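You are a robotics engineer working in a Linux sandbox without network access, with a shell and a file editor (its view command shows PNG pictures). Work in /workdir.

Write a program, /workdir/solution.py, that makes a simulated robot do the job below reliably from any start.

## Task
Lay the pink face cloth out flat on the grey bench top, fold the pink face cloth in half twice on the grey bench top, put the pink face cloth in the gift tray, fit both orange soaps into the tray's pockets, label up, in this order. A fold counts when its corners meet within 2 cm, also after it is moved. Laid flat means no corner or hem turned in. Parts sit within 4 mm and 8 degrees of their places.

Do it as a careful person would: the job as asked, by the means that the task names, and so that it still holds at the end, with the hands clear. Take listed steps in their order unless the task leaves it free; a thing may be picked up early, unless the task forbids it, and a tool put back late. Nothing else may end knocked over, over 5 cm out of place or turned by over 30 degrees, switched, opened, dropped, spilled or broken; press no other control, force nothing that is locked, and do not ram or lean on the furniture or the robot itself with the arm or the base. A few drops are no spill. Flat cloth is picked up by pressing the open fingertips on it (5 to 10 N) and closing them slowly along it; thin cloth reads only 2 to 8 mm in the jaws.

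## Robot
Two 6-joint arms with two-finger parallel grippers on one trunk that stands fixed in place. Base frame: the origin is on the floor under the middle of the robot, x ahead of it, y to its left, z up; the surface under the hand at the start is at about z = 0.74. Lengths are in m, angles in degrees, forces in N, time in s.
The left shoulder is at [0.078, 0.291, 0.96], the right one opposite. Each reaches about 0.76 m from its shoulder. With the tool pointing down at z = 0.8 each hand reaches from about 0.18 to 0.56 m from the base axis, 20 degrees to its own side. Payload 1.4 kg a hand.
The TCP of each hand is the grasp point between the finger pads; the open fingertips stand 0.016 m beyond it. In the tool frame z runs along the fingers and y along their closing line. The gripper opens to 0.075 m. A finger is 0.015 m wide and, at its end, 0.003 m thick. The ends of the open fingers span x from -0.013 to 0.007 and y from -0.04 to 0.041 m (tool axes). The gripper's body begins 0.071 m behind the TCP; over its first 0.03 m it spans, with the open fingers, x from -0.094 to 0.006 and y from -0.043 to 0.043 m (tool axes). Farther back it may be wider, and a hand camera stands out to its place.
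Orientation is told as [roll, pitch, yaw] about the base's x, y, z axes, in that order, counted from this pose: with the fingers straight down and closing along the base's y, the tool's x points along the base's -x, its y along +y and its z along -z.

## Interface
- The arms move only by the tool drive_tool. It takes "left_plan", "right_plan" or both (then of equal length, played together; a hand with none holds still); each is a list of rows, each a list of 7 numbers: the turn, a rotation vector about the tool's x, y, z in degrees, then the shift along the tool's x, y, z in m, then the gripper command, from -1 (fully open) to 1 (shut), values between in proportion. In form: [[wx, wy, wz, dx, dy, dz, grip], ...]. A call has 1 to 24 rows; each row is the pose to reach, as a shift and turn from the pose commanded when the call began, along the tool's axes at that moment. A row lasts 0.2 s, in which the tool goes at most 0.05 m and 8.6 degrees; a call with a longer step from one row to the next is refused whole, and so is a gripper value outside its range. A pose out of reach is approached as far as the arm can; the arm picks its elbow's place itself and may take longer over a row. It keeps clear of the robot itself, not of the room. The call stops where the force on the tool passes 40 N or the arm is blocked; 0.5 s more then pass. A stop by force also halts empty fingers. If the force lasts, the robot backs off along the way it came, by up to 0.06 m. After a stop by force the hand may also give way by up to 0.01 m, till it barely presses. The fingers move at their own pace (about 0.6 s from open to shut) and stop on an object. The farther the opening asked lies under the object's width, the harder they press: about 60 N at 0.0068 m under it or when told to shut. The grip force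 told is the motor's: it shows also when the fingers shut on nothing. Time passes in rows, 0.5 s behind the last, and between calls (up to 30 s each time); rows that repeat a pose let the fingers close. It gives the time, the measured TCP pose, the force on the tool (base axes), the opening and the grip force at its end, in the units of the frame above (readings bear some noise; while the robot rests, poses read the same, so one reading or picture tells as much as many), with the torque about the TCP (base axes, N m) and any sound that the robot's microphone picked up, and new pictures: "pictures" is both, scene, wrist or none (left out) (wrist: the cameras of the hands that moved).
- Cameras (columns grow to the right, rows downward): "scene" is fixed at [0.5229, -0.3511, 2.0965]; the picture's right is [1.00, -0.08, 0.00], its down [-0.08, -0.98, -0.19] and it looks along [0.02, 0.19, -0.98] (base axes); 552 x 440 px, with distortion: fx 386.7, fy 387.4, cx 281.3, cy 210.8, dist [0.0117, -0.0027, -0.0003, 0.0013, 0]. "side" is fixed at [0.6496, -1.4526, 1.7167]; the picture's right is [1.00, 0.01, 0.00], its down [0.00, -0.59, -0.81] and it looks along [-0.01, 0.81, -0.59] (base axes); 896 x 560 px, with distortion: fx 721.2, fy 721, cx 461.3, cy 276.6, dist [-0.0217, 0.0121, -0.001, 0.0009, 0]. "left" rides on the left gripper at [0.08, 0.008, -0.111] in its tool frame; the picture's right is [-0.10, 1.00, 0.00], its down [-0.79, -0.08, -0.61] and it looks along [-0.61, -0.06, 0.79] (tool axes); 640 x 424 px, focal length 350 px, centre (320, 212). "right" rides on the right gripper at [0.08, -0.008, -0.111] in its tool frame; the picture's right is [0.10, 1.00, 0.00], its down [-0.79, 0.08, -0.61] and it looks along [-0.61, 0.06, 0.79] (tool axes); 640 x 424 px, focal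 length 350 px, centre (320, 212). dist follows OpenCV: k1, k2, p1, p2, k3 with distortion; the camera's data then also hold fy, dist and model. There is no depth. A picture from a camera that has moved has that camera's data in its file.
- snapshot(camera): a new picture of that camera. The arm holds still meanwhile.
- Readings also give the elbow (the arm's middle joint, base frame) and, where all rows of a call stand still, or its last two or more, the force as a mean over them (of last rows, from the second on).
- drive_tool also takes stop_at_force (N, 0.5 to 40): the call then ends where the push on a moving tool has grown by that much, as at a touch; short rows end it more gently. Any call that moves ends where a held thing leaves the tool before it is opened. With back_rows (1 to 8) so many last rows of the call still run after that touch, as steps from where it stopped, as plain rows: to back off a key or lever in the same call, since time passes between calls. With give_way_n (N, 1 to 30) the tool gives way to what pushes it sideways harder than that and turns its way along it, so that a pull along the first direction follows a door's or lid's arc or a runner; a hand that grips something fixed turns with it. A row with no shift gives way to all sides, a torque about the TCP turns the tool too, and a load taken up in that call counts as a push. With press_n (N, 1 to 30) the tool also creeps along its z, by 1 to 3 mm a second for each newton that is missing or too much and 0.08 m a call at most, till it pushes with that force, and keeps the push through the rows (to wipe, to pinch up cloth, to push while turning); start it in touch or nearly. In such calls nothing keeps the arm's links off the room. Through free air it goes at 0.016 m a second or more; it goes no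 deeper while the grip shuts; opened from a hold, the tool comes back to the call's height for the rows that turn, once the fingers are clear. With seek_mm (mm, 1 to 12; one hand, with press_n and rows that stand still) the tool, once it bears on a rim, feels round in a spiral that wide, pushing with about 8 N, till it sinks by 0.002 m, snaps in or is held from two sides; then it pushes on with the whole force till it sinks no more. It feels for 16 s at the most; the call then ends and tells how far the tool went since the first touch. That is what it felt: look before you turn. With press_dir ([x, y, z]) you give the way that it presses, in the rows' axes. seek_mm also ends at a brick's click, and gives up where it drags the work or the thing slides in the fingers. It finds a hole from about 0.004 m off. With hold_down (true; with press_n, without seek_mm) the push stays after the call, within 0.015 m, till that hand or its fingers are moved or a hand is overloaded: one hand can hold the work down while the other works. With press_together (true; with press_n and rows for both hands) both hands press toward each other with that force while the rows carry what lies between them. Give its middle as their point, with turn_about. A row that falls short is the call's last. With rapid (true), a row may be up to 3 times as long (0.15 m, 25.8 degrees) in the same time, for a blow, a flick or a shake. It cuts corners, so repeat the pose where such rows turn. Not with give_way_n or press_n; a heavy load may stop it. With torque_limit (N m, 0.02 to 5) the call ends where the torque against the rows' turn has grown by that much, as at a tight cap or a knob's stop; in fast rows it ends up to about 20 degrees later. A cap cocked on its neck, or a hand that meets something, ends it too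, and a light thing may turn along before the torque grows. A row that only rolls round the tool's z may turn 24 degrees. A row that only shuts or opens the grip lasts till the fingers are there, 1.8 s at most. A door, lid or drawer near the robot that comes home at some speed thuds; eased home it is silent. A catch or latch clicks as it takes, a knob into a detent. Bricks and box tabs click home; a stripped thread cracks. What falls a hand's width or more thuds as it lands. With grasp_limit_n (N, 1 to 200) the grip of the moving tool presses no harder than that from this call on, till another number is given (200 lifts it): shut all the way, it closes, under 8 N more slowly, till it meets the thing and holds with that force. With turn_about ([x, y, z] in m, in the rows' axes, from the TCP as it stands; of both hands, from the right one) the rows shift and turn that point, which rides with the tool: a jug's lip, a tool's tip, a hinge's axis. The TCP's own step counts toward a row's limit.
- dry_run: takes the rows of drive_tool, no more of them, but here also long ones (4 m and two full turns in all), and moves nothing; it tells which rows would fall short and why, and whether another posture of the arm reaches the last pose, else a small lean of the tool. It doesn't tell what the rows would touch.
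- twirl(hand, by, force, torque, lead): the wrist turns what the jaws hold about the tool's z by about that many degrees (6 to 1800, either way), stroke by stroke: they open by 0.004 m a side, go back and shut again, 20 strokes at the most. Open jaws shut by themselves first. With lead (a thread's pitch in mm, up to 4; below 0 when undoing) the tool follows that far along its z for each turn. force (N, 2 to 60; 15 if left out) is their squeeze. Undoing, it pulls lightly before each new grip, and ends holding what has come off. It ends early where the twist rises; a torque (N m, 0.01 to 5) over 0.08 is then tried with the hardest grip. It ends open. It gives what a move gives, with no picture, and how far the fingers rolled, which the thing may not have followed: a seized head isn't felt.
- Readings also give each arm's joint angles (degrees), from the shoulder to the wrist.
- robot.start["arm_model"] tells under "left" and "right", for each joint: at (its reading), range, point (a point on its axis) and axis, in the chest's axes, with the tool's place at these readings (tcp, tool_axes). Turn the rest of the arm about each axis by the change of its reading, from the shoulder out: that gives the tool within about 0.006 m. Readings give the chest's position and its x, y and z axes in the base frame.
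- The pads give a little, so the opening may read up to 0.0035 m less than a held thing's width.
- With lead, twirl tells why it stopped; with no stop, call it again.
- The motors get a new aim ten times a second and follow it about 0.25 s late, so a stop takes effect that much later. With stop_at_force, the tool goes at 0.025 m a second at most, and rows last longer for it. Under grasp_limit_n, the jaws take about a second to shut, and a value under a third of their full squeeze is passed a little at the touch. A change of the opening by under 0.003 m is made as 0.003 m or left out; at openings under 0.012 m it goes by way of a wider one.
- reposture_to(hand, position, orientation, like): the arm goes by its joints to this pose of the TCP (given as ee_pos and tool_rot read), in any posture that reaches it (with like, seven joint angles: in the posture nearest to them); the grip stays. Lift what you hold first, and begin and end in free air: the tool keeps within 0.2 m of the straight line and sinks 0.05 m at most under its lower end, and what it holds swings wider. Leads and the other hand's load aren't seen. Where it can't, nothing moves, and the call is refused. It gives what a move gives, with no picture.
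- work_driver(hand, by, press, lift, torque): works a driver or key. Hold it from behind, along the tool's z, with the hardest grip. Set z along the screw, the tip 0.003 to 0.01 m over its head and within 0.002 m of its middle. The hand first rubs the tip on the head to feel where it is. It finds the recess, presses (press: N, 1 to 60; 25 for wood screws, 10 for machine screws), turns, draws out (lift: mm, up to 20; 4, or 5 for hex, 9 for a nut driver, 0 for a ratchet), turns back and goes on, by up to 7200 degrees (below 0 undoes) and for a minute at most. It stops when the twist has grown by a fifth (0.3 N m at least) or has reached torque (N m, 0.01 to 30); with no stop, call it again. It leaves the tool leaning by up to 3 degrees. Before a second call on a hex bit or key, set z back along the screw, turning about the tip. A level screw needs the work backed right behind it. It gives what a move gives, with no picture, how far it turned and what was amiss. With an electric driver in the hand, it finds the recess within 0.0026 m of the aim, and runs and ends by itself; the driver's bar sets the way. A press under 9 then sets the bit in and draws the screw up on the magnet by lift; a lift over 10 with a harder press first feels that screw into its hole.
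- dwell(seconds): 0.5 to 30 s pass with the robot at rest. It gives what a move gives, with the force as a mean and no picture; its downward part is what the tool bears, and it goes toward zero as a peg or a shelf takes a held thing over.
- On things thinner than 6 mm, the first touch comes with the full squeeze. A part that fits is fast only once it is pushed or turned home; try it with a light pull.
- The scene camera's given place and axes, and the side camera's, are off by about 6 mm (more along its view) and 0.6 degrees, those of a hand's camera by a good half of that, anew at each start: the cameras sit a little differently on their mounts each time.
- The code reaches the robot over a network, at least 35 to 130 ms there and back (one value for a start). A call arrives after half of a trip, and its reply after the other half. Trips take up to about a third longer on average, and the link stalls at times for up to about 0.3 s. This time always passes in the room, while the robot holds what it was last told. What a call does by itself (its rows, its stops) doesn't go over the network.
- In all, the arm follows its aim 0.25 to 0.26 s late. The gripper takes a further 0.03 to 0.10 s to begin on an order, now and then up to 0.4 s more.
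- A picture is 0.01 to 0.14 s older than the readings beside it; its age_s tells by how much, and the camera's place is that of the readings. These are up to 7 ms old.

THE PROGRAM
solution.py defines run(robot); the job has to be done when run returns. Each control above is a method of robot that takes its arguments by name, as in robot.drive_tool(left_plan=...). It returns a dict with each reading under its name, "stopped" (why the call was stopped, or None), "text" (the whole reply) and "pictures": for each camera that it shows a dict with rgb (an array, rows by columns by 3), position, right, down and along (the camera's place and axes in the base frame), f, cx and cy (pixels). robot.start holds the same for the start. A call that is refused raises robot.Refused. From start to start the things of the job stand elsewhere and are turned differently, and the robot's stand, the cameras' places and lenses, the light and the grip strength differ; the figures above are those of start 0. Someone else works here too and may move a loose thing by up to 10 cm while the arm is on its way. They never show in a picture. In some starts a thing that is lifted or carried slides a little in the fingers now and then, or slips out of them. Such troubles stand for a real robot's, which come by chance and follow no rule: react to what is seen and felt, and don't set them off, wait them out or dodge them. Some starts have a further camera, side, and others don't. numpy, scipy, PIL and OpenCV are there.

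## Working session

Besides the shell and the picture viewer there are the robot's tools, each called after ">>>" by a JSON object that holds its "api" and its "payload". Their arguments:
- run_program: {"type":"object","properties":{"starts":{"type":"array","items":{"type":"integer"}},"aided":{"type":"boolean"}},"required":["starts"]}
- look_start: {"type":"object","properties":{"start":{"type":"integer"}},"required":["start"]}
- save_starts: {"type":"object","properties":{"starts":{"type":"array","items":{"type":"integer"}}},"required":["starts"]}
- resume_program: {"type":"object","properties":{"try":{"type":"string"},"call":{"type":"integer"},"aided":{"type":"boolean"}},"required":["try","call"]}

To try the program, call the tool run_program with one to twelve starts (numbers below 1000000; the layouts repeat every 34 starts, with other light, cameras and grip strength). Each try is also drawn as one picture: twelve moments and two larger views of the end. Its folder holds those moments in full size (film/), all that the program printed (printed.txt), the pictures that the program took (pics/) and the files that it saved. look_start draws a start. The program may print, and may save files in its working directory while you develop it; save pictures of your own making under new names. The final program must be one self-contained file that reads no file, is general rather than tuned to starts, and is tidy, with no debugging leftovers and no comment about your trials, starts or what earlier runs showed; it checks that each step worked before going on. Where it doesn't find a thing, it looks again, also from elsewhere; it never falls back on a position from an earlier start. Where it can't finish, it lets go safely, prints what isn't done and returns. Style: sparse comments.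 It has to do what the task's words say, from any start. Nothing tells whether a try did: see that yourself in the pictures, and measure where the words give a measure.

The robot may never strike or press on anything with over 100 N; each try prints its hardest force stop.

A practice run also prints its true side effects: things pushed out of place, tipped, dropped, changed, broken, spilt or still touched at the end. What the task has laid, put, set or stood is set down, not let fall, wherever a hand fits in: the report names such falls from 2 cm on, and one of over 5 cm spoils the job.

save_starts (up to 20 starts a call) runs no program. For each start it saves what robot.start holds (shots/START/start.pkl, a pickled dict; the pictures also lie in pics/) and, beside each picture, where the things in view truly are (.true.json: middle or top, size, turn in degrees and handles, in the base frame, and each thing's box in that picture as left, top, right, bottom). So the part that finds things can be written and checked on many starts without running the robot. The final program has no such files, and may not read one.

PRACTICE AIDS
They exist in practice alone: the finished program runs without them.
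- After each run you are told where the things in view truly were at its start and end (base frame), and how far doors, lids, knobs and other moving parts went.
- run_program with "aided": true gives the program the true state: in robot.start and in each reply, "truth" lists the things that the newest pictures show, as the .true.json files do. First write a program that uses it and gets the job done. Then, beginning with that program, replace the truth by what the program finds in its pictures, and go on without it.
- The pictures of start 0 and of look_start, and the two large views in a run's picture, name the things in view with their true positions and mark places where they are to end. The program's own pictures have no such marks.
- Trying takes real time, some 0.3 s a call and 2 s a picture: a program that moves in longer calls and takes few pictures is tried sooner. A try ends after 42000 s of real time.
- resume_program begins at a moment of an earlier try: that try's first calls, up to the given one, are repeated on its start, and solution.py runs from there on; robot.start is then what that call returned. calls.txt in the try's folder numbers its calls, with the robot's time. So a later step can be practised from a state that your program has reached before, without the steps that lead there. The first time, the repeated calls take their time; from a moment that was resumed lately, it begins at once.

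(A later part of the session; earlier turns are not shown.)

```bash
cd /workdir; cat src/a_base.py src/b_vision.py
```

```text
"""Spread a face cloth, fold it twice, lay it in the gift tray and seat two soaps."""
import itertools
import math
import re

import cv2
import numpy as np
from scipy.optimize import least_squares
from scipy.spatial.transform import Rotation as Rot

BENCH = 0.74
TIP = 0.016
SPAN = 0.075
CLOTH = 0.265
SIGN = {'left': 1.0, 'right': -1.0}
HANDS = tuple(SIGN)
UP = np.array([0.0, 0.0, 1.0])
DOWN = np.diag([-1.0, 1.0, -1.0])


class Failed(Exception):
    """A step that did not work."""


# ---------------------------------------------------------------- geometry

def norm(v):
    return float(np.linalg.norm(v))


def unit(v):
    return np.asarray(v, float) / max(norm(v), 1e-9)


def bearing(v):
    return math.degrees(math.atan2(v[1], v[0]))


def heading(a):
    return np.array([math.cos(math.radians(a)), math.sin(math.radians(a))])


def left_of(v):
    return np.array([-v[1], v[0]])


def wrap(a, period=360):
    return (a + period / 2) % period - period / 2


def rx(a):
    c, s = math.cos(a), math.sin(a)
    return np.array([[1, 0, 0], [0, c, -s], [0, s, c]])


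def ry(a):
    c, s = math.cos(a), math.sin(a)
    return np.array([[c, 0, s], [0, 1, 0], [-s, 0, c]])


def rz(a):
    c, s = math.cos(a), math.sin(a)
    return np.array([[c, -s, 0], [s, c, 0], [0, 0, 1]])


def turn_of(vector):
    return cv2.Rodrigues(np.asarray(vector, float))[0]


def turn_between(a, b):
    return Rot.from_matrix(a.T @ b).as_rotvec()


def tool(yaw, pitch=0.0, roll=0.0):
    """Fingers down and closing across `yaw`; pitch points them along it, roll to its left."""
    return rz(math.radians(yaw)) @ ry(-math.radians(pitch)) @ rx(math.radians(roll)) @ DOWN


def over(xy, height, R):
    """TCP position that has the fingertips `height` above the bench at xy."""
    return np.array([xy[0], xy[1], BENCH + height]) - TIP * R[:, 2]


def tips(p, R):
    return p + TIP * R[:, 2]


# ---------------------------------------------------------------- arm model

UPPER, FORE, WRIST, BEND = 0.264, 0.2522, 0.0737, math.radians(13.76)
HAND = np.array([0.044, 0.0, 0.1666])
LIMITS = np.radians([[-144, 169], [-84, 114], [38, 171], [-82, 82], [7, 173], [-112, 112]])
STIFFNESS = np.array([80.0, 80.0, 80.0, 10.0, 10.0, 10.0])
FRICTION = np.radians([0.3, 1.2, 0.9, 0.65, 0.4, 0.55])
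# Spheres round the gripper, the wrist and the camera: tool x, y, z and radius.
BULK = np.array([[0, 0.03, 0, 0.012], [0, -0.03, 0, 0.012], [-0.02, 0.04, -0.09, 0.022],
                 [-0.02, -0.04, -0.09, 0.022], [-0.06, 0, -0.095, 0.045],
                 [-0.044, 0, -0.1666, 0.069], [0.09, 0, -0.111, 0.02]])
PLATFORM = np.array([0.175, 0.41, 0.865])


def base_of(hand):
    return np.array([0.06, 0.3 * SIGN[hand], 0.96])


def forward(hand, q):
    """TCP position, orientation and position Jacobian at joint angles q."""
    s = SIGN[hand]
    A = rz(-s * q[0])

    def link(a):
        return A[:, 0] * math.sin(a) + UP * math.cos(a)

    shoulder = base_of(hand) + 0.02 * A[:, 0]
    elbow = shoulder + UPPER * link(q[1])
    knuckle = elbow + FORE * link(q[1] + q[2] - BEND)
    pitch = q[1] + q[2] + q[3]
    wrist = knuckle + WRIST * link(pitch)
    B = A @ ry(pitch - math.pi)
    C = B @ rx(s * (q[4] - math.pi / 2))
    R = C @ rz(s * q[5]) @ DOWN
    p = wrist + R @ HAND
    axes = np.array([-s * UP, A[:, 1], A[:, 1], A[:, 1], s * B[:, 0], s * C[:, 2]])
    points = np.array([base_of(hand), shoulder, elbow, knuckle, wrist, wrist])
    return p, R, np.cross(axes, p - points).T


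def inverse(hand, p, R):
    s = SIGN[hand]
    w = p - R @ HAND - base_of(hand)
    azimuth = math.atan2(w[1], w[0])
    M = rz(-azimuth) @ R @ DOWN
    pitch = math.atan2(M[0, 2], M[2, 2]) + math.pi
    x = math.hypot(w[0], w[1]) - 0.02 - WRIST * math.sin(pitch)
    z = w[2] - WRIST * math.cos(pitch)
    k = (x * x + z * z - UPPER ** 2 - FORE ** 2) / (2 * UPPER * FORE)
    if abs(k) > 1:
        return None
    bend = math.acos(k)
    lift = math.atan2(x, z) - math.atan2(FORE * math.sin(bend), UPPER + FORE * k)
    side = math.asin(-max(-1.0, min(1.0, M[1, 2])))
    return np.array([-s * azimuth, lift, bend + BEND, pitch - lift - bend - BEND,
                     s * side + math.pi / 2, s * math.atan2(M[1, 0], M[1, 1])])


def reaches(hand, p, R):
    q = inverse(hand, p, R)
    if q is None or (q < LIMITS[:, 0]).any() or (q > LIMITS[:, 1]).any():
        return False
    centres = p + BULK[:, :3] @ R.T
    beyond = np.maximum(np.c_[centres[:, 0], abs(centres[:, 1]), centres[:, 2]] - PLATFORM, 0)
    post = np.linalg.norm(centres[:, :2] - base_of(hand)[:2], axis=1) - 0.06
    return bool((np.minimum(np.linalg.norm(beyond, axis=1), post) > BULK[:, 3]).all())


def gap_between(a, b):
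    """Free room between two grippers at poses a and b."""
    ca, cb = a[0] + BULK[:, :3] @ a[1].T, b[0] + BULK[:, :3] @ b[1].T
    return float((np.linalg.norm(ca[:, None] - cb, axis=2) - BULK[:, 3, None] - BULK[:, 3]).min())


def leaning(hand, xy, height, R):
    """The pose nearest to R with the fingertips at a place, leaning as far as the reach needs."""
    out = unit(np.asarray(xy) - base_of(hand)[:2])
    axis = np.array([out[1], -out[0], 0])
    for twist in (0, 10, -10, 20, -20, 35, -35):
        for tilt in [*range(0, 76, 2), *range(-2, -30, -2)]:
            Q = turn_of(axis * math.radians(tilt)) @ rz(math.radians(twist)) @ R
            if reaches(hand, over(xy, height, Q), Q):
                return over(xy, height, Q), Q
    raise Failed(f'the {hand} hand cannot reach [{xy[0]:.2f}, {xy[1]:.2f}]')


def grasps(hand, xy, wanted, slack=0):
    """Ways to set the fingertips down at xy, near one of the (yaw, roll) wanted: (cost, orientation)."""
    found = []
    margin = 0.012 * unit(np.asarray(xy) - base_of(hand)[:2])
    for rank, (yaw, roll) in enumerate(wanted):
        for off in range(-slack, slack + 1, 10 if slack > 20 else 5):
            for pitch in range(-32, 37, 4):
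                R = tool(yaw + off, pitch, roll)
                if all(reaches(hand, over(xy + k * margin, z, R), R) for k, z in ((-0.5, -0.02), (1, 0), (1, 0.04))):
                    found.append((abs(off) + 0.7 * abs(pitch) + 12 * rank, R))
    return sorted(found, key=lambda f: f[0])


def across(direction):
    """Both ways of closing the fingers across a direction."""
    return [(bearing(direction), 0), (bearing(direction) + 180, 0)]


def along(inward, lean):
    """Both ways of closing the fingers along a direction, pointing into it by `lean`."""
    return [(bearing(inward) - 90, lean), (bearing(inward) + 90, -lean)]


def yaw_of(R):
    return bearing(R[:, 1]) - 90

# ---------------------------------------------------------------- pictures

# Corners of a finger in the tool frame, y counted outward from its pad.
FINGER = np.array([[0.008, 0, 0.016], [0.008, 0.003, 0.016], [-0.013, 0, 0.016], [-0.013, 0.003, 0.016],
                   [0.007, 0.025, -0.05], [0.007, -0.001, -0.05], [-0.05, -0.001, -0.05],
                   [-0.04, 0.028, -0.05], [0.007, 0.025, -0.075]])
HOUSING = np.array([[x, y, z] for x in (0.006, -0.09) for y in (-0.046, 0.046) for z in (-0.056, -0.1)])


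class View:
    """A picture with its camera, and its colours as measured against the grey bench."""

    def __init__(self, picture):
        self.rgb = np.asarray(picture['rgb'], np.float32)
        self.at = np.array(picture['position'], float)
        u, _, vt = np.linalg.svd([picture['right'], picture['down'], picture['along']])
        self.axes = u @ vt
        self.K = np.array([[picture['f'], 0, picture['cx']],
                           [0, picture.get('fy') or picture['f'], picture['cy']], [0, 0, 1.0]])
        self.dist = np.array(np.zeros(5) if picture.get('dist') is None else picture['dist'], float)
        self.seen = np.ones(self.rgb.shape[:2], np.uint8)
        self.grey = None

    def pixels(self, points):
        c = (np.asarray(points, float) - self.at) @ self.axes.T
        depth = np.maximum(c[..., 2], 1e-3)
        x, y = c[..., 0] / depth, c[..., 1] / depth
        k1, k2, p1, p2, k3 = self.dist
        r2 = np.minimum(x * x + y * y, 2.0)
        g = 1 + r2 * (k1 + r2 * (k2 + r2 * k3))
        x, y = x * g + 2 * p1 * x * y + p2 * (r2 + 2 * x * x), y * g + p1 * (r2 + 2 * y * y) + 2 * p2 * x * y
        return np.stack([self.K[0, 0] * x + self.K[0, 2], self.K[1, 1] * y + self.K[1, 2]], -1)

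    def hide(self, points):
        hull = cv2.convexHull(self.pixels(points).astype(np.int32))
        cv2.fillConvexPoly(self.seen, hull, 0)
        cv2.polylines(self.seen, [hull], True, 0, 4)

    def hide_gripper(self, p, R, width):
        for part in [HOUSING] + [(FINGER + [0, width / 2, 0]) * [1, s, 1] for s in (1, -1)]:
            self.hide(p + part @ R.T)

    def hide_pink(self):
        r, g, b = cv2.split(cv2.blur(self.rgb, (5, 5)) / self.grey)
        pink = (r > 1.1 * g) & (g - b < 0.03 * g + 0.4 * (r - g))
        pink = cv2.morphologyEx(pink.astype(np.uint8), cv2.MORPH_OPEN, np.ones((7, 7), np.uint8))
        self.seen[cv2.dilate(pink, np.ones((9, 9), np.uint8)) > 0] = 0

    def mount_error(self, p, R, width):
        """How far the camera sits from its given place, in tool axes, going by the fingertips."""
        ends = p + np.array([[0.007, s * (width / 2 + 0.0016), TIP] for s in (1, -1)]) @ R.T
        grey = cv2.GaussianBlur(self.rgb.mean(2), (0, 0), 0.8)
        found = []
        for u, v in self.pixels(ends).astype(int):
            window = grey[v - 30:v + 40, u - 32:u + 33]
            dark, bright = np.percentile(window, (4, 60))
            labels = cv2.connectedComponents((window < (dark + bright) / 2).astype(np.uint8))[1]
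            rows, columns = np.nonzero(labels == np.bincount(labels[-1], minlength=2)[1:].argmax() + 1)
            if bright < 1.6 * dark or not len(rows) or rows.min() < 3:
                return None
            end = columns[rows < rows.min() + 3]
            if np.ptp(end) > 14:
                return None
            found.append([u - 32 + end.mean(), v - 30 + rows.min() - 0.5])
        fit = least_squares(lambda d: (self.pixels(ends - R @ d) - found).ravel(), np.zeros(3), x_scale=0.001)
        return fit.x if abs(fit.fun).max() < 4 and norm(fit.x) < 0.015 else None

    def balance(self, region=None):
        """Take the commonest nearly colourless tone as the bench's grey."""
        rgb = cv2.blur(self.rgb, (5, 5))
        use = (self.seen > 0) if region is None else region
        px = rgb[use & (rgb.max(2) < 250) & (rgb.min(2) > 45)][::3]
        ab = np.log(px[:, [0, 2]] / px[:, 1:2])
        plain = (ab[:, 0] < 0.12) & (abs(ab[:, 1] + 0.03) < 0.18) & (ab[:, 0] > -0.22)
        self.grey = np.median(px[plain], 0) if plain.sum() > 200 else np.full(3, 160.0)


class Patch:
    """A view redrawn from straight above on a level plane; columns run along x, rows along y."""

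    def __init__(self, view, low, high, res, z=BENCH + 0.003):
        self.low, self.res = np.array(low, float), res
        xs, ys = np.meshgrid(np.arange(low[0], high[0], res), np.arange(low[1], high[1], res))
        uv = view.pixels(np.stack([xs, ys, np.full_like(xs, z)], -1)).astype(np.float32)
        rgb = cv2.remap(view.rgb, uv, None, cv2.INTER_LINEAR, borderMode=cv2.BORDER_REPLICATE)
        self.seen = cv2.remap(view.seen, uv, None, cv2.INTER_NEAREST) > 0
        self.xy = np.stack([xs, ys], -1)
        rgb = cv2.GaussianBlur(rgb, (0, 0), 0.8)
        self.glare = rgb[..., 0] > 249
        rgb = rgb * (view.grey[1] / view.grey)
        self.light = rgb[..., 1] / view.grey[1]
        self.red = (rgb[..., 0] - rgb[..., 1]) / (rgb[..., 1] + 12)
        self.yellow = (rgb[..., 1] - rgb[..., 2]) / (rgb[..., 1] + 12)
        self.rgb = rgb  #DEV

    def place(self, px):
        return self.low + np.asarray(px, float) * self.res

    def pink(self):
        level = np.where(self.yellow < 0.03 + 0.4 * self.red, self.red, 0).astype(np.float32)
        size = int(0.03 / self.res) | 1
        smooth = cv2.blur(level, (size // 5 | 1, size // 5 | 1))
        peak = cv2.dilate(smooth, np.ones((size, size), np.uint8))
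        # The cloth is the first thing to be overexposed, and then loses its colour.
        mask = (level > np.clip(0.5 * peak, 0.06, 0.17)) | (self.glare & (self.yellow < 0.09))
        mask &= self.seen & (self.light > 0.2)
        return cv2.morphologyEx(mask.astype(np.uint8), cv2.MORPH_OPEN, np.ones((3, 3), np.uint8))

    def wood(self):
        return ramp(self.yellow, 0.08, 0.18) * ramp(self.red, -0.08, -0.02) * self.seen

    def mean_over(self, level, yaw, *boxes):
        """At each place, the mean level in boxes (x, y, half length, half width) turned by yaw."""
        half = int(max(math.hypot(abs(x) + a, abs(y) + b) for x, y, a, b in boxes) / self.res) + 2
        xy = np.stack(np.meshgrid(*[np.arange(-half, half + 1) * self.res] * 2), -1)
        u, v = xy @ heading(yaw), xy @ heading(yaw + 90)
        kernel = sum(np.clip(0.5 + np.minimum(a - abs(u - x), b - abs(v - y)) / self.res, 0, 1)
                     for x, y, a, b in boxes)
        return cv2.filter2D(level.astype(np.float32), -1, kernel / kernel.sum(), borderType=cv2.BORDER_CONSTANT)


def ramp(level, start, end):
    return np.clip((level - start) / (end - start), 0, 1)


def fit_line(points):
    middle = points.mean(0)
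    return middle, np.linalg.svd(points - middle, full_matrices=False)[2][0]


def crossing(a, b):
    return a[0] + a[1] * np.linalg.solve(np.c_[a[1], -b[1]], b[0] - a[0])[0]


class Corner:
    def __init__(self, index, xy, inward, angle):
        self.index, self.xy, self.inward, self.angle = index, xy, inward, angle


class Outline:
    """The cloth's silhouette: points 2 mm apart, anticlockwise, and its corners."""

    STEP = 0.002

    def __init__(self, points):
        if cv2.contourArea(points.astype(np.float32), True) < 0:
            points = points[::-1]
        points = sum(np.roll(points, k, 0) for k in range(-2, 3)) / 5
        ring = np.vstack([points, points[:1]])
        run = np.r_[0, np.cumsum(np.linalg.norm(np.diff(ring, axis=0), axis=1))]
        at = np.arange(0, run[-1], self.STEP)
        self.points = np.c_[np.interp(at, run, ring[:, 0]), np.interp(at, run, ring[:, 1])]
        m = cv2.moments((self.points * 1000).astype(np.float32))
        self.area = m['m00'] / 1e6
        self.centre = np.array([m['m10'], m['m01']]) / m['m00'] / 1000
        self.corners = self.find_corners()

    def stretch(self, a, b):
        return self.points[np.arange(a, b + 1) % len(self.points)]

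    def find_corners(self):
        pts = self.points
        ahead = np.roll(pts, -14, 0) - np.roll(pts, -3, 0)
        behind = np.roll(pts, 3, 0) - np.roll(pts, 14, 0)
        bend = wrap(np.degrees(np.arctan2(ahead[:, 1], ahead[:, 0]) - np.arctan2(behind[:, 1], behind[:, 0])))
        bend = sum(np.roll(bend, k) for k in range(-3, 4)) / 7
        peak = np.max([np.roll(bend, k) for k in range(-12, 13)], 0)
        corners = []
        for i in np.flatnonzero((bend >= peak) & (bend > 38)):
            inward = unit(unit(ahead[i]) - unit(behind[i]))
            near = self.stretch(i - 6, i + 6)
            k = int(np.argmin(near @ inward))
            corners.append(Corner(i + k - 6, near[k], inward, 180 - bend[i]))
        return corners

    def between(self, a, b):
        return self.stretch(a.index, a.index + (b.index - a.index) % len(self.points))

    def bulge(self, a, b):
        """How far the outline strays from the straight line from corner a on to corner b."""
        return float(abs((self.between(a, b) - a.xy) @ left_of(unit(b.xy - a.xy))).max())

    def quad(self):
        """The four crossings of the sides of the enclosing rectangle, each side fitted by itself."""
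        box = cv2.boxPoints(cv2.minAreaRect((self.points * 1000).astype(np.float32))) / 1000
        if cv2.contourArea(box.astype(np.float32), True) < 0:
            box = box[::-1]
        ends = [int(np.argmin(np.linalg.norm(self.points - c, axis=1))) for c in box]
        lines = []
        for a, b in zip(ends, ends[1:] + ends[:1]):
            side = self.stretch(a, a + (b - a) % len(self.points))
            lines.append(fit_line(side[len(side) // 10:len(side) - len(side) // 10]))
        return np.array([crossing(lines[i - 1], lines[i]) for i in range(4)])

    def is_like(self, other):
        return np.linalg.norm(self.points[::5, None] - other.points, axis=2).min(1).mean() < 0.005

    def is_flat(self):
        if self.area < 0.955 * CLOTH ** 2:
            return False
        quad = self.quad()
        sides = np.linalg.norm(quad - np.roll(quad, 1, 0), axis=1)
        cut = max(np.linalg.norm(self.points - c, axis=1).min() for c in quad)
        return sides.min() > 0.955 * CLOTH and cut < 0.011


def find_cloth(view):
    patch = Patch(view, (0.05, -0.85), (1.0, 0.95), 0.0015)
    mask = cv2.morphologyEx(patch.pink(), cv2.MORPH_CLOSE, np.ones((3, 3), np.uint8))
    contours = cv2.findContours(mask, cv2.RETR_EXTERNAL, cv2.CHAIN_APPROX_NONE)[0]
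    best, most = None, 0.03
    for contour in contours:
        if 0.006 < cv2.contourArea(contour) * patch.res ** 2 < 1.4 * CLOTH ** 2:
            inside = cv2.drawContours(np.zeros_like(mask), [contour], 0, 1, -1) > 0
            pinkness = np.percentile(patch.red[inside] - patch.yellow[inside], 80)
            if pinkness > most:
                best, most = contour, pinkness
    return None if best is None else Outline(patch.place(best[:, 0]))


def match_outline(view, points, xy, radius, search, z):
    """Where a hand camera sees the stretch of the outline round xy: the shift, or None."""
    res, half = 0.001, 1.5 * radius + search
    patch = Patch(view, xy - half, xy + half, res, BENCH + z)
    sample = np.where(patch.seen, 2.0 * patch.pink() - 1, 0)
    pad = int(search / res)
    drawn = np.zeros(np.add(sample.shape, 2 * pad), np.uint8)
    cv2.fillPoly(drawn, [np.round(((points - patch.low) / res + pad) * 8).astype(np.int32)], 1, shift=3)
    drawn = 2 * drawn.astype(np.float32) - 1
    shifts = (pad - np.stack(np.meshgrid(np.arange(2 * pad + 1), np.arange(2 * pad + 1)), -1)) * res
    shift = np.zeros(2)
    for spread in (max(radius, 0.8 * search), radius, radius):
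        weight = np.exp(-((patch.xy - xy - shift) ** 2).sum(-1) / (2 * spread ** 2)) * patch.seen
        if (weight * (sample > 0)).sum() < 0.03 * weight.sum():
            return None
        score = cv2.matchTemplate(drawn, (sample * weight / weight.sum()).astype(np.float32), cv2.TM_CCORR)
        best = np.unravel_index(np.argmax(score - 0.015 * (shifts ** 2).sum(-1) / search ** 2), score.shape)
        shift = shifts[best]
    DBG['match'] = round(float(score[best]), 2)  #DEV
    return shift if score[best] > 0.7 and abs(shift).max() < search else None
```

```bash
cd /workdir; cat src/c_rig.py
```

```text
# ---------------------------------------------------------------- motion

class Arm:
    """What one arm was told, what it is meant to do, and how it lags."""

    def __init__(self, pose, width):
        self.sent = self.goal = pose
        self.width = width
        self.adrift = False
        self.side = np.zeros(6)
        self.lead = np.array([-FRICTION, FRICTION])
        self.mounts = []
        self.grey = None


class Rig:
    """Moves the hands through absolute poses, leading each joint by its friction."""

    def __init__(self, robot):
        self.robot = robot
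        self.reply = robot.start
        self.scene = None, None
        self.has_side = 'side' in self.reply.get('pictures', {})
        self.arms = {h: Arm(self.pose(h), 0.0 if self.squeeze(h) > 3 else self.width(h)) for h in HANDS}
        for hand in HANDS:
            if hand in self.reply.get('pictures', {}):
                self.hand_view(hand)

    def pose(self, hand):
        R = Rot.from_euler('xyz', self.reply[hand + '_tool_rot'], degrees=True).as_matrix() @ DOWN
        return np.array(self.reply[hand + '_ee_pos'], float), R

    def width(self, hand):
        return self.reply[hand + '_width']

    def squeeze(self, hand):
        return self.reply[hand + '_finger_force']

    def aims(self, hand, poses, push):
        arm = self.arms[hand]
        before, aims = inverse(hand, *arm.goal), []
        for p, R, width in poses:
            q = inverse(hand, p, R)
            if q is not None and before is not None:
                arm.side = np.clip(arm.side + (q - before) / math.radians(0.25), -1, 1)
                lead = arm.lead.mean(0) + arm.side * (arm.lead[1] - arm.lead[0]) / 2
                if push:
                    lead = lead - push * forward(hand, q)[2][2] / STIFFNESS
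                p, R, _ = forward(hand, q + lead)
            aims.append((p, R, width))
            before = q
        return aims

    @staticmethod
    def subdivide(starts, paths, step, degrees):
        rows, now = {h: [] for h in paths}, dict(starts)
        for stops in zip(*paths.values()):
            legs, count = {}, 1
            for hand, stop in zip(paths, stops):
                p0, R0, w0 = now[hand]
                now[hand] = p, R, w = [old if new is None else new for old, new in zip(now[hand], stop)]
                legs[hand] = p0, R0, w0, p - p0, turn_between(R0, R), w - w0
                count = max(count, math.ceil(norm(p - p0) / step - 1e-6),
                            math.ceil(math.degrees(norm(legs[hand][4])) / degrees - 1e-6))
            for hand, (p0, R0, w0, dp, dr, dw) in legs.items():
                rows[hand] += [(p0 + f * dp, R0 @ turn_of(f * dr), w0 + f * dw)
                               for f in np.arange(1, count + 1) / count]
        return rows

    def plans(self, rows):
        plans = {}
        for hand, poses in rows.items():
            (p0, R0), before = self.arms[hand].sent, np.zeros(3)
            plan = plans[hand + '_plan'] = []
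            for p, R, width in poses:
                turn = np.degrees(turn_between(R0, R))
                before = min((turn, turn - 360 * unit(turn)), key=lambda t: norm(t - before))
                plan.append(np.r_[before, R0.T @ (p - p0), np.clip(round(1 - 2 * width / SPAN, 4), -1, 1)].tolist())
        return plans

    def feasible(self, rows):
        sparse = {h: r[::-math.ceil(len(r) / 24)][::-1] for h, r in rows.items()}
        text = self.robot.dry_run(**self.plans(sparse))['text']
        if 'fall short' in text: log('  | DRY', text[:200])  #DEV
        return 'fall short' not in text

    def move(self, paths, step=0.03, push=0.0, hold=0, check=False, pictures=None, **options):
        """Play paths of (position, orientation, opening), None keeping a value; True if not cut short."""
        arms = {h: self.arms[h] for h in paths}
        sides = {h: a.side for h, a in arms.items()}
        pace = 3 if options.get('rapid') else 1
        poses = self.subdivide({h: (*a.goal, a.width) for h, a in arms.items()}, paths, step, 7.5 * pace)
        aims = {h: self.aims(h, poses[h], push) for h in arms}
        rows = self.subdivide({h: (*a.sent, a.width) for h, a in arms.items()}, aims, 0.049 * pace, 8.4 * pace)
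        if check and not self.feasible(rows):
            for hand, arm in arms.items():
                arm.side = sides[hand]
            return False
        rows = {h: r + r[-1:] * hold for h, r in rows.items()}
        left = len(next(iter(rows.values())))
        while left:
            done = min(left, 24)
            extra = {'pictures': pictures} if pictures and done == left else {}
            self.reply = self.robot.drive_tool(**self.plans({h: r[:done] for h, r in rows.items()}),
                                               **options, **extra)
            dev_reply(self.reply)  #DEV
            short = re.findall(r'out of reach.*?row (\d+).*?short by ([\d.]+) m', self.reply['text'])
            if short:
                done = min(int(row) for row, _ in short)
            for hand, arm in arms.items():
                *arm.sent, arm.width = rows[hand][done - 1]
                arm.adrift |= bool(short)
            if self.reply['stopped'] or any(float(by) > 0.003 for _, by in short):
                for hand, arm in arms.items():
                    arm.goal, arm.side = self.pose(hand), np.zeros(6)
                    if self.reply['stopped']:
                        arm.sent = arm.goal
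                return False
            rows, left = {h: r[done:] for h, r in rows.items()}, left - done
        for hand, arm in arms.items():
            arm.goal = poses[hand][-1][:2]
        return True

    def stay(self, hands, rows=1, **options):
        return self.move({h: [(None, None, None)] * rows for h in hands}, **options)

    def grip(self, hands, width, **options):
        return self.move({h: [(None, None, width)] for h in hands}, **options)

    def travel(self, goals, width=None, then=None, **options):
        """Go to poses through free air along the joints' own arcs, and on through `then`."""
        paths = {}
        for hand, goal in goals.items():
            q0, q1 = inverse(hand, *self.arms[hand].goal), inverse(hand, *goal)
            paths[hand] = [(*goal, width)] if q0 is None else (q0, q1)
        count = 1
        for hand, ends in paths.items():
            if len(ends) == 2:
                (p0, R0), (p1, R1) = self.arms[hand].goal, goals[hand]
                count = max(count, math.ceil(norm(p1 - p0) / 0.037),
                            math.ceil(math.degrees(norm(turn_between(R0, R1))) / 7))
        for hand, ends in paths.items():
            if len(ends) == 2:
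                floor = min(self.arms[hand].goal[0][2], goals[hand][0][2])
                steps = [forward(hand, ends[0] + (ends[1] - ends[0]) * k / count)[:2] for k in range(1, count + 1)]
                paths[hand] = [(np.r_[p[:2], max(p[2], floor)], R, width) for p, R in steps]
            else:
                paths[hand] = ends * count
            paths[hand] += then[hand] if then else []
        return self.move(paths, step=0.044, check=True, **options)

    def settle(self, hands, within=0.002, tries=3, **options):
        """Work off what the joints' friction has left of the error."""
        for _ in range(tries):
            astray = []
            for hand in hands:
                arm, now = self.arms[hand], self.pose(hand)
                if norm(now[0] - arm.goal[0]) < within and norm(turn_between(now[1], arm.goal[1])) < 0.02:
                    continue
                wanted, reached = inverse(hand, *arm.goal), inverse(hand, *now)
                if wanted is None or reached is None:
                    continue
                astray.append(hand)
                for j, error in enumerate(wanted - reached):
                    if abs(error) > math.radians(0.07):
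                        if abs(arm.side[j]) > 0.9:
                            arm.lead[int(arm.side[j] > 0), j] += 0.9 * error
                        arm.side[j] = math.copysign(1, error)
                arm.lead = np.clip(arm.lead, np.array([-FRICTION, FRICTION]) - 0.025,
                                   np.array([-FRICTION, FRICTION]) + 0.025)
            if not astray:
                break
            self.stay(hands, 2, **options)

    def rise(self, hands, height, width=None):
        """Straight up until the fingertips are that high."""
        paths = {}
        for hand in hands:
            p, R = self.arms[hand].goal
            end = tips(p, R)
            if end[2] < BENCH + height - 0.002:
                paths[hand] = [(*leaning(hand, end[:2], height, R), width)]
        return self.move(paths) if paths else True

    def park(self, hands=HANDS):
        """Out of the way at the sides, with open fingers."""
        goals = {}
        for hand in hands:
            R = tool(55 * SIGN[hand])
            goal = over((0.21, 0.53 * SIGN[hand]), 0.17, R), R
            if norm(self.arms[hand].goal[0] - goal[0]) > 0.01:
                goals[hand] = goal
        self.rise(goals, 0.1)
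        if goals and not self.travel(goals, SPAN):
            for hand in goals:
                self.arms[hand].adrift = True
        for hand, (p, R) in goals.items():
            arm = self.arms[hand]
            if arm.adrift:
                rpy = Rot.from_matrix(R @ DOWN).as_euler('xyz', degrees=True)
                try:
                    self.reply = self.robot.reposture_to(hand=hand, position=p.tolist(), orientation=rpy.tolist())
                except self.robot.Refused:
                    continue
                dev_show(self, hand, 'reposture')  #DEV
                arm.sent = arm.goal = self.pose(hand) if self.reply['stopped'] else (p, R)
                arm.side, arm.adrift = np.zeros(6), False

    def hand_view(self, hand):
        """The hand camera's picture in the last reply, placed by the fingertips that it shows."""
        if hand not in self.reply.get('pictures', {}):
            self.stay([hand], pictures='wrist')
        arm, view = self.arms[hand], View(self.reply['pictures'][hand])
        p, R = self.pose(hand)
        if self.width(hand) > 0.035 and self.squeeze(hand) < 2:
            error = view.mount_error(p, R, self.width(hand))
            if error is not None:
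                arm.mounts.append(error)
        if arm.mounts:
            view.at = view.at + R @ np.median(arm.mounts, 0)
        view.hide_gripper(p, R, self.width(hand))
        view.balance()
        return view

    def fixed_view(self, camera='scene'):
        reply = self.robot.snapshot(camera=camera)
        dev_reply(reply)  #DEV
        view = View(reply['pictures'][camera])
        ahead = [[0.3, -0.3, BENCH], [0.75, -0.3, BENCH], [0.75, 0.35, BENCH], [0.3, 0.35, BENCH]]
        region = cv2.fillConvexPoly(np.zeros_like(view.seen), view.pixels(ahead).astype(np.int32), 1)
        view.balance(region > 0)
        return view

    def outlooks(self):
        """Views of the bench: the scene camera's first, then those from elsewhere."""
        self.park()
        if self.scene[0] is not self.reply:
            self.scene = self.reply, self.fixed_view()
        yield self.scene[1]
        yield self.fixed_view()
        if self.has_side:
            yield self.fixed_view('side')
        for y in (0.25, 0.0):
            for hand in HANDS:
                R = tool(0, 55)
                if self.travel({hand: leaning(hand, (0.4, y * SIGN[hand]), 0.4, R)}, hold=1, pictures='wrist'):
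                    view = self.hand_view(hand)
                    self.park()
                    yield view

    def search(self, finder, what):
        for view in self.outlooks():
            found = finder(view)
            if found:
                return found
        raise Failed(f'{what} is not to be seen')
```

```bash
cd /workdir; sed -n 1,330p src/e_cloth.py
```

```text
# ---------------------------------------------------------------- the cloth

class Spot:
    """A pinch: the fingers close from round `start` to `at`; `mark` is the outline's point to steer by."""

    def __init__(self, at, mark, R, start=None):
        self.at, self.mark, self.R = at, mark, R
        self.start = at if start is None else start


def edge_spot(edge, inward, bite, width, R, mark):
    """One finger stays `bite` inside the edge while the other sweeps the edge up against it."""
    at = edge + bite * inward
    half = width / 2 * np.hypot(*R[:2, 1])
    return Spot(at, mark, R, at - max(half, bite + 0.012 - half) * inward)


def pair_of_grasps(places, options, room):
    """The cheapest orientations for both hands that keep them apart: (cost, orientations), or None."""
    left, right = (options[h][:50] for h in HANDS)
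    for cost, *turns in sorted(((a[0] + b[0], a[1], b[1]) for a in left for b in right), key=lambda p: p[0]):
        if gap_between(*[(over(places[h], 0, R), R) for h, R in zip(HANDS, turns)]) > room:
            return cost, dict(zip(HANDS, turns))
    return None


def swing_of(point, centre, to):
    """How far the cloth turns, like a trailer, when it is dragged by a point, and how much it may buckle."""
    angle = wrap(bearing(centre - point) - bearing(point - to))
    left = math.atan(math.tan(math.radians(angle / 2)) * math.exp(-norm(to - point) / 0.25))
    return 2 * math.degrees(left) - angle, max(abs(angle) - 65, 0)


class Cloth:
    def __init__(self, rig):
        self.rig = rig
        self.shift = {h: np.zeros(2) for h in HANDS}
        self.sighted = set()
        self.tried, self.doubled = [], []
        self.tray = None
        self.near = np.array([0.3, 0.135])
        self.ahead = np.array([1.0, 0.0])

    def place(self, x, y):
        """A point of the work area, counted from the middle of its near side."""
        return self.near + x * self.ahead + y * left_of(self.ahead)

    def look(self):
        """The cloth's outline, with the hands out of the way; also keeps the work area clear of the tray."""
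        self.tray = self.rig.search(find_tray, 'the tray')
        outline = self.rig.search(find_cloth, 'the cloth')
        self.near[1] = max(0.135, points_of(self.tray, CUBE * TRAY)[:, 1].max() + 0.155)
        dev_outline(outline)  #DEV
        return outline

    def sight(self, hand, points, mark, radius=0.035, search=0.04, z=0.003):
        """Update where this hand finds what an outline shows; returns the change, or None."""
        change = match_outline(self.rig.hand_view(hand), points + self.shift[hand], mark + self.shift[hand],
                               radius, search if hand in self.sighted else 0.06, z)
        log('  sight', hand, None if change is None else (change * 1000).round(), (self.shift[hand] * 1000).round(), DBG.pop('match', ''))  #DEV
        if change is not None:
            self.shift[hand] = self.shift[hand] + change
            self.sighted.add(hand)
            for other in set(HANDS) - self.sighted:
                self.shift[other] = 0.7 * self.shift[hand]
        return change

    def paths(self, ways, turns):
        """Poses that take the fingertips through stops (xy, height, opening), the wrists leaning apart."""
        paths = {h: [] for h in ways}
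        for stops in zip(*ways.values()):
            axis = np.r_[left_of(unit(stops[0][0] - stops[-1][0])), 0]
            for tilt in np.radians(np.arange(0, 25, 2)):
                poses = [leaning(h, xy + self.shift[h], z, turn_of(SIGN[h] * tilt * axis) @ turns[h])
                         for h, (xy, z, *_) in zip(ways, stops)]
                if len(poses) < 2 or gap_between(*poses) > 0.028:
                    break
            for hand, pose, stop in zip(ways, poses, stops):
                paths[hand].append((*pose, stop[2] if len(stop) > 2 else None))
        return paths

    def hover(self, outline, spots, width, height, plane):
        """Bring the open fingers over the spots as the hands' own cameras see them."""
        rig = self.rig

        def above(z):
            return self.paths({h: [(s.start, z + width / 2 * abs(s.R[2, 1]))] for h, s in spots.items()},
                              {h: s.R for h, s in spots.items()})

        high = {h: path[0][:2] for h, path in above(height + 0.055).items()}
        if not rig.travel(high, width, then=above(height + 0.022), hold=1, pictures='wrist'):
            return False
        for look in range(3):
            changes = [self.sight(h, outline.points, s.mark, z=plane) for h, s in spots.items()]
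            if any(c is None for c in changes):
                return False
            if look and max(map(norm, changes)) < 0.008:
                break
            if not rig.move(above(height), step=0.012, hold=1, check=True):
                return False
            rig.settle(list(spots), 0.003, 2)
            rig.stay(list(spots), pictures='wrist')
        return True

    def pinch(self, outline, spots, width, hover=0.018, depth=0.002, plane=0.003, push=6.0):
        """Pinch the cloth at the spots; False if it is not there or not caught."""
        rig = self.rig
        if not self.hover(outline, spots, width, hover, plane):
            return False

        def closing(hands, shares):
            return self.paths({h: [(s.at + f * (s.start - s.at),
                                    max(f * width / 2 * abs(s.R[2, 1]) + 0.001, depth) - 0.002 * (1 - f), f * width)
                                   for f in shares] for h, s in spots.items()},
                              {h: s.R for h, s in spots.items()}).items()

        def close(hands, shares, **options):
            return rig.move({h: path for h, path in closing(hands, shares) if h in hands}, **options)

        if not close(spots, [1], step=0.008):
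            return False
        dev_show(rig, list(spots), 'touch')  #DEV
        if not close(spots, np.linspace(1, 0, math.ceil(width / 0.0048) + 1), push=push, hold=4):
            close(spots, [0], push=push, hold=2)
        dev_show(rig, list(spots), 'pinch')  #DEV
        for _ in range(2):
            slack = [h for h in spots if rig.squeeze(h) < 20 and rig.width(h) > 0.001]
            if slack:
                close(slack, [0.4, 0], push=push, hold=3)
                dev_show(rig, slack, 'regrip')  #DEV
        return all(rig.width(h) > 0.001 for h in spots)

    def carry(self, ways, turns, step=0.02, **options):
        """Take the fingertips through their stops; False if the cloth is lost on the way."""
        done = self.rig.move(self.paths(ways, turns), step=step, check=True, **options)
        dev_show(self.rig, list(ways), 'carry')  #DEV
        return done and all(self.rig.width(h) > 0.0008 for h in ways)

    def let_go(self, hands, width=0.045):
        """Bring whatever is held down to the bench, open and lift off."""
        rig = self.rig
        paths = {}
        for hand in hands:
            p, R = rig.arms[hand].goal
            if tips(p, R)[2] > BENCH + 0.045 and 0.0008 < rig.width(hand) < 0.025:
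                paths[hand] = [(*leaning(hand, tips(p, R)[:2], 0.04, R), None)]
        if paths:
            rig.move(paths)
        rig.grip(hands, width, hold=1)
        rig.rise(hands, 0.1)

    # Spreading

    def staleness(self, xy):
        return sum(norm(xy - old) < 0.03 for old in self.tried[-10:] + 4 * self.doubled)

    def hems(self, outline):
        """Pairs of corners that may be the ends of one hem: (doubt, corner, next corner), the likeliest first."""
        corners, found = outline.corners, []
        for i, a in enumerate(corners):
            for b in (corners[(i + k) % len(corners)] for k in (1, 2, 3)[:len(corners) - 1]):
                length = norm(b.xy - a.xy)
                doubt = (abs(length - CLOTH) + outline.bulge(a, b)
                         + 0.002 * (max(a.angle - 100, 0) + max(b.angle - 100, 0)))
                if doubt < 0.065 and length < CLOTH + 0.02:
                    found.append((1000 * doubt + 5 * (self.staleness(a.xy) + self.staleness(b.xy)), a, b))
        return sorted(found, key=lambda f: f[0])

    def lay_stop(self, hand, x, z):
        return self.place(0.025 + x, SIGN[hand] * (CLOTH / 2 - 0.018)), z

    def hem_holds(self, a, b):
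        """Ways for both hands to take a hem by its ends: (cost, spots, orientations at the end)."""
        inward = left_of(unit(b.xy - a.xy))
        for pair, by_edge in itertools.product(((a, b), (b, a)), (True, False)):
            ends, side = dict(zip(HANDS, pair)), unit(pair[0].xy - pair[1].xy)
            square = wrap(bearing(left_of(self.ahead)) - bearing(side))
            if abs(square) > 110:
                continue
            if by_edge:
                places = {h: c.xy - SIGN[h] * 0.018 * side + 0.012 * inward for h, c in ends.items()}
                options = {h: grasps(h, places[h] + self.shift[h], along(inward, 7), 20) for h in HANDS}
            else:
                places = {h: c.xy + 0.02 * c.inward for h, c in ends.items()}
                options = {h: grasps(h, places[h] + self.shift[h], across(c.inward), 40) for h, c in ends.items()}
            for hand in HANDS:
                xy, z = self.lay_stop(hand, 0, 0)
                finals = [tool(yaw_of(R) + square, 12) for _, R in options[hand]]
                options[hand] = [o for o, R in zip(options[hand], finals)
                                 if abs(wrap(yaw_of(R) - bearing(xy - base_of(hand)[:2]))) < 106]
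            found = pair_of_grasps(places, options, 0.025)
            if found:
                cost, turns = found
                spots = {h: edge_spot(places[h] - 0.012 * inward, inward, 0.028, 0.044, turns[h], c.xy) if by_edge
                         else Spot(places[h], c.xy, turns[h]) for h, c in ends.items()}
                cost = 0.2 * cost + 0.1 * abs(square) + (0 if by_edge else VAR['corner'] + 20 * (pair[0] is b))
                yield cost, spots, {h: tool(yaw_of(turns[h]) + square, 12) for h in HANDS}

    def hang_and_lay(self, outline, spots, turns):
        """Lift a hem till the cloth hangs free, then draw it down flat toward the robot."""
        VAR['k'] += 1  #DEV
        log('LAY', 'corner' if spots['left'].at is spots['left'].start else 'edge', 'rapid' * (VAR['k'] % 2), *[s.mark.round(2) for s in spots.values()])  #DEV

        def ways(stops):
            return {h: [self.lay_stop(h, x, z) for x, z in stops] for h in HANDS}

        marks = [s.mark for s in spots.values()]
        self.tried += marks
        if self.pinch(outline, spots, 0.044):
            doubled = [s.mark for h, s in spots.items() if self.rig.width(h) > 0.0051]
            if doubled and len(self.doubled) < 3:
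                log('NOTE doubled')  #DEV
                self.doubled += doubled
                return self.let_go(HANDS)
            self.doubled = []
            up = ways([(0.15, 0.2), (0.26, 0.31), (0.34, 0.295)])
            if (self.carry({h: [(s.at, 0.05)] for h, s in spots.items()}, {h: s.R for h, s in spots.items()})
                    and self.carry(up, turns, 0.03, hold=3)):
                dev_side(self.rig)  #DEV
                if VAR['k'] % 2:
                    self.carry(ways([(0.34, 0.275), (0.34, 0.275), (0.25, 0.24), (0.16, 0.165), (0.095, 0.09), (0.06, 0.055),
                                     (0.035, 0.032), (0.015, 0.017), (0, 0.008)]), turns, 0.12, rapid=True)
                else:
                    self.carry(ways([(0.34, 0.26), (0.22, 0.21), (0.13, 0.11), (0.045, 0.035), (0, 0.008)]), turns, 0.03)
        self.let_go(HANDS)

    def drags_to_bring(self, outline, a, b):
        """Drags by either end of a hem, costed by how well it then lies for both hands."""
        drags = []
        for corner, other, sign in ((a, b, 1), (b, a, -1)):
            for x in np.arange(0.0, 0.26, 0.03):
                for y in np.arange(-0.13, 0.2, 0.03):
                    to = self.place(x, y)
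                    swing, buckle = swing_of(corner.xy, outline.centre, to)
                    if buckle < 20 and norm(to - corner.xy) > 0.05:
                        end = to + rz(math.radians(swing))[:2, :2] @ (other.xy - corner.xy)
                        cost = (norm(to - self.place(0.04, 0.13 * sign)) ** 2
                                + norm(end - self.place(0.04, -0.13 * sign)) ** 2
                                + 20 * min((end - self.near) @ self.ahead + 0.03, 0) ** 2)
                        drags.append((cost + 0.01 * self.staleness(corner.xy) + 0.001 * buckle, corner, to))
        return drags

    def drags_to_open(self, outline):
        """Long outward drags, by the corners that look most like the cloth's own."""
        drags = []
        for corner in outline.corners:
            for x, y, cost in ((0.01, 0.12, 0), (0.01, 0, 5), (0.02, -0.12, 10), (0.24, 0.17, 30), (0.2, -0.1, 40)):
                to = self.place(x, y)
                way = to - corner.xy
                if norm(way) > 0.08:
                    cost += (2 * max(corner.angle - 100, 0) + 15 * self.staleness(corner.xy)
                             + 20 * unit(way) @ corner.inward + 250 * (corner.xy - outline.centre) @ self.ahead
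                             + 200 * max(0.23 - norm(way), 0) + 1.5 * swing_of(corner.xy, outline.centre, to)[1])
                    drags.append((cost, corner, to))
        return drags

    def within_reach(self, drags):
        """For each corner its cheapest drag that a hand can make: (hand, spot, where to)."""
        options, done = {}, set()
        for _, corner, to in sorted(drags, key=lambda d: d[0]):
            at = corner.xy + 0.02 * corner.inward
            if corner not in options:
                options[corner] = [(*o, h) for h in HANDS
                                   for o in grasps(h, at + self.shift[h], across(corner.inward), 60)[:1]]
            usable = [o for o in options[corner] if norm(to - base_of(o[2])[:2]) < 0.62]
            if usable and corner not in done:
                done.add(corner)
                _, R, hand = min(usable, key=lambda o: o[0])
                yield hand, Spot(at, corner.xy, R), to

    def drag(self, outline, hand, spot, to):
        self.tried.append(spot.mark)
        self.doubled = []
        log('PULL', hand, spot.mark, to)  #DEV
        if self.pinch(outline, {hand: spot}, 0.044, hover=0.028):
            way, azimuth = to - spot.mark, bearing(to - base_of(hand)[:2])
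            yaw = wrap(yaw_of(spot.R) - azimuth) + swing_of(spot.mark, outline.centre, to)[0]
            if self.carry({hand: [(spot.at + 0.15 * way, 0.04)]}, {hand: spot.R}, 0.03):
                self.carry({hand: [(spot.at + 0.9 * way, 0.025), (spot.at + way, 0.007)]},
                           {hand: tool(azimuth + np.clip(yaw, -95, 95))}, 0.03)
        self.let_go([hand])

    def moves(self, outline):
        """The moves that may spread the cloth further, the best first."""
        hems = self.hems(outline) if outline.area > 0.56 * CLOTH ** 2 else []
        holds = [(doubt + cost, *hold) for doubt, *hem in hems[:4] for cost, *hold in self.hem_holds(*hem)]
        log('  holds', [round(h[0]) for h in holds], [round(h[0]) for h in hems])  #DEV
        for cost, *hold in sorted(holds, key=lambda h: h[0])[:3]:
            if cost < hems[0][0] + 55:
                yield self.hang_and_lay, *hold
        for drags in [self.drags_to_bring(outline, *hem[1:]) for hem in hems[:1]] + [self.drags_to_open(outline)]:
            for drag in self.within_reach(drags):
                yield self.drag, *drag

    def spread(self):
        """Work on the cloth till it lies flat where both hands can fold it."""
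        before, stuck = None, 0
        for _ in range(VAR['attempts']):
            outline = self.look()
            if outline.is_flat() and self.near_corners(outline):
                return outline
            stuck = stuck + 1 if before and outline.is_like(before) else 0
            before = outline
            moves = list(itertools.islice(self.moves(outline), stuck // 2 + 1))
            if not moves:
                raise Failed('no corner of the cloth is within reach')
            move, *details = moves[stuck // 2 % len(moves)]
            move(outline, *details)
        raise Failed('the cloth does not lie flat')

    # Folding

    def frame_of(self, outline):
        """The outline's corners, near left, near right, far right, far left, and its axes."""
        quad = outline.quad()
        quad = np.roll(quad, -int(np.argmin((quad + np.roll(quad, -1, 0)) @ self.ahead)), 0)
        return quad, unit(quad[2] + quad[3] - quad[0] - quad[1]), unit(quad[0] + quad[3] - quad[1] - quad[2])

    def near_corners(self, outline):
        """The pinches for the first fold, if the flat cloth lies well for it."""
        quad, u, v = self.frame_of(outline)
        if norm((quad[0] + quad[1]) / 2 - self.near) > 0.07 or u @ self.ahead < 0.95:
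            return None
        edges = {h: c - SIGN[h] * 0.016 * v for h, c in zip(HANDS, quad)}
        wanted = dict(zip(HANDS, ([way] for way in along(u, 7))))
        places = {h: edges[h] + 0.012 * u + self.shift[h] for h in HANDS}
        found = pair_of_grasps(places, {h: grasps(h, places[h], wanted[h], 15) for h in HANDS}, 0.02)
        return found and {h: edge_spot(edges[h], u, 0.027, 0.042, found[1][h], c) for h, c in zip(HANDS, quad)}
```

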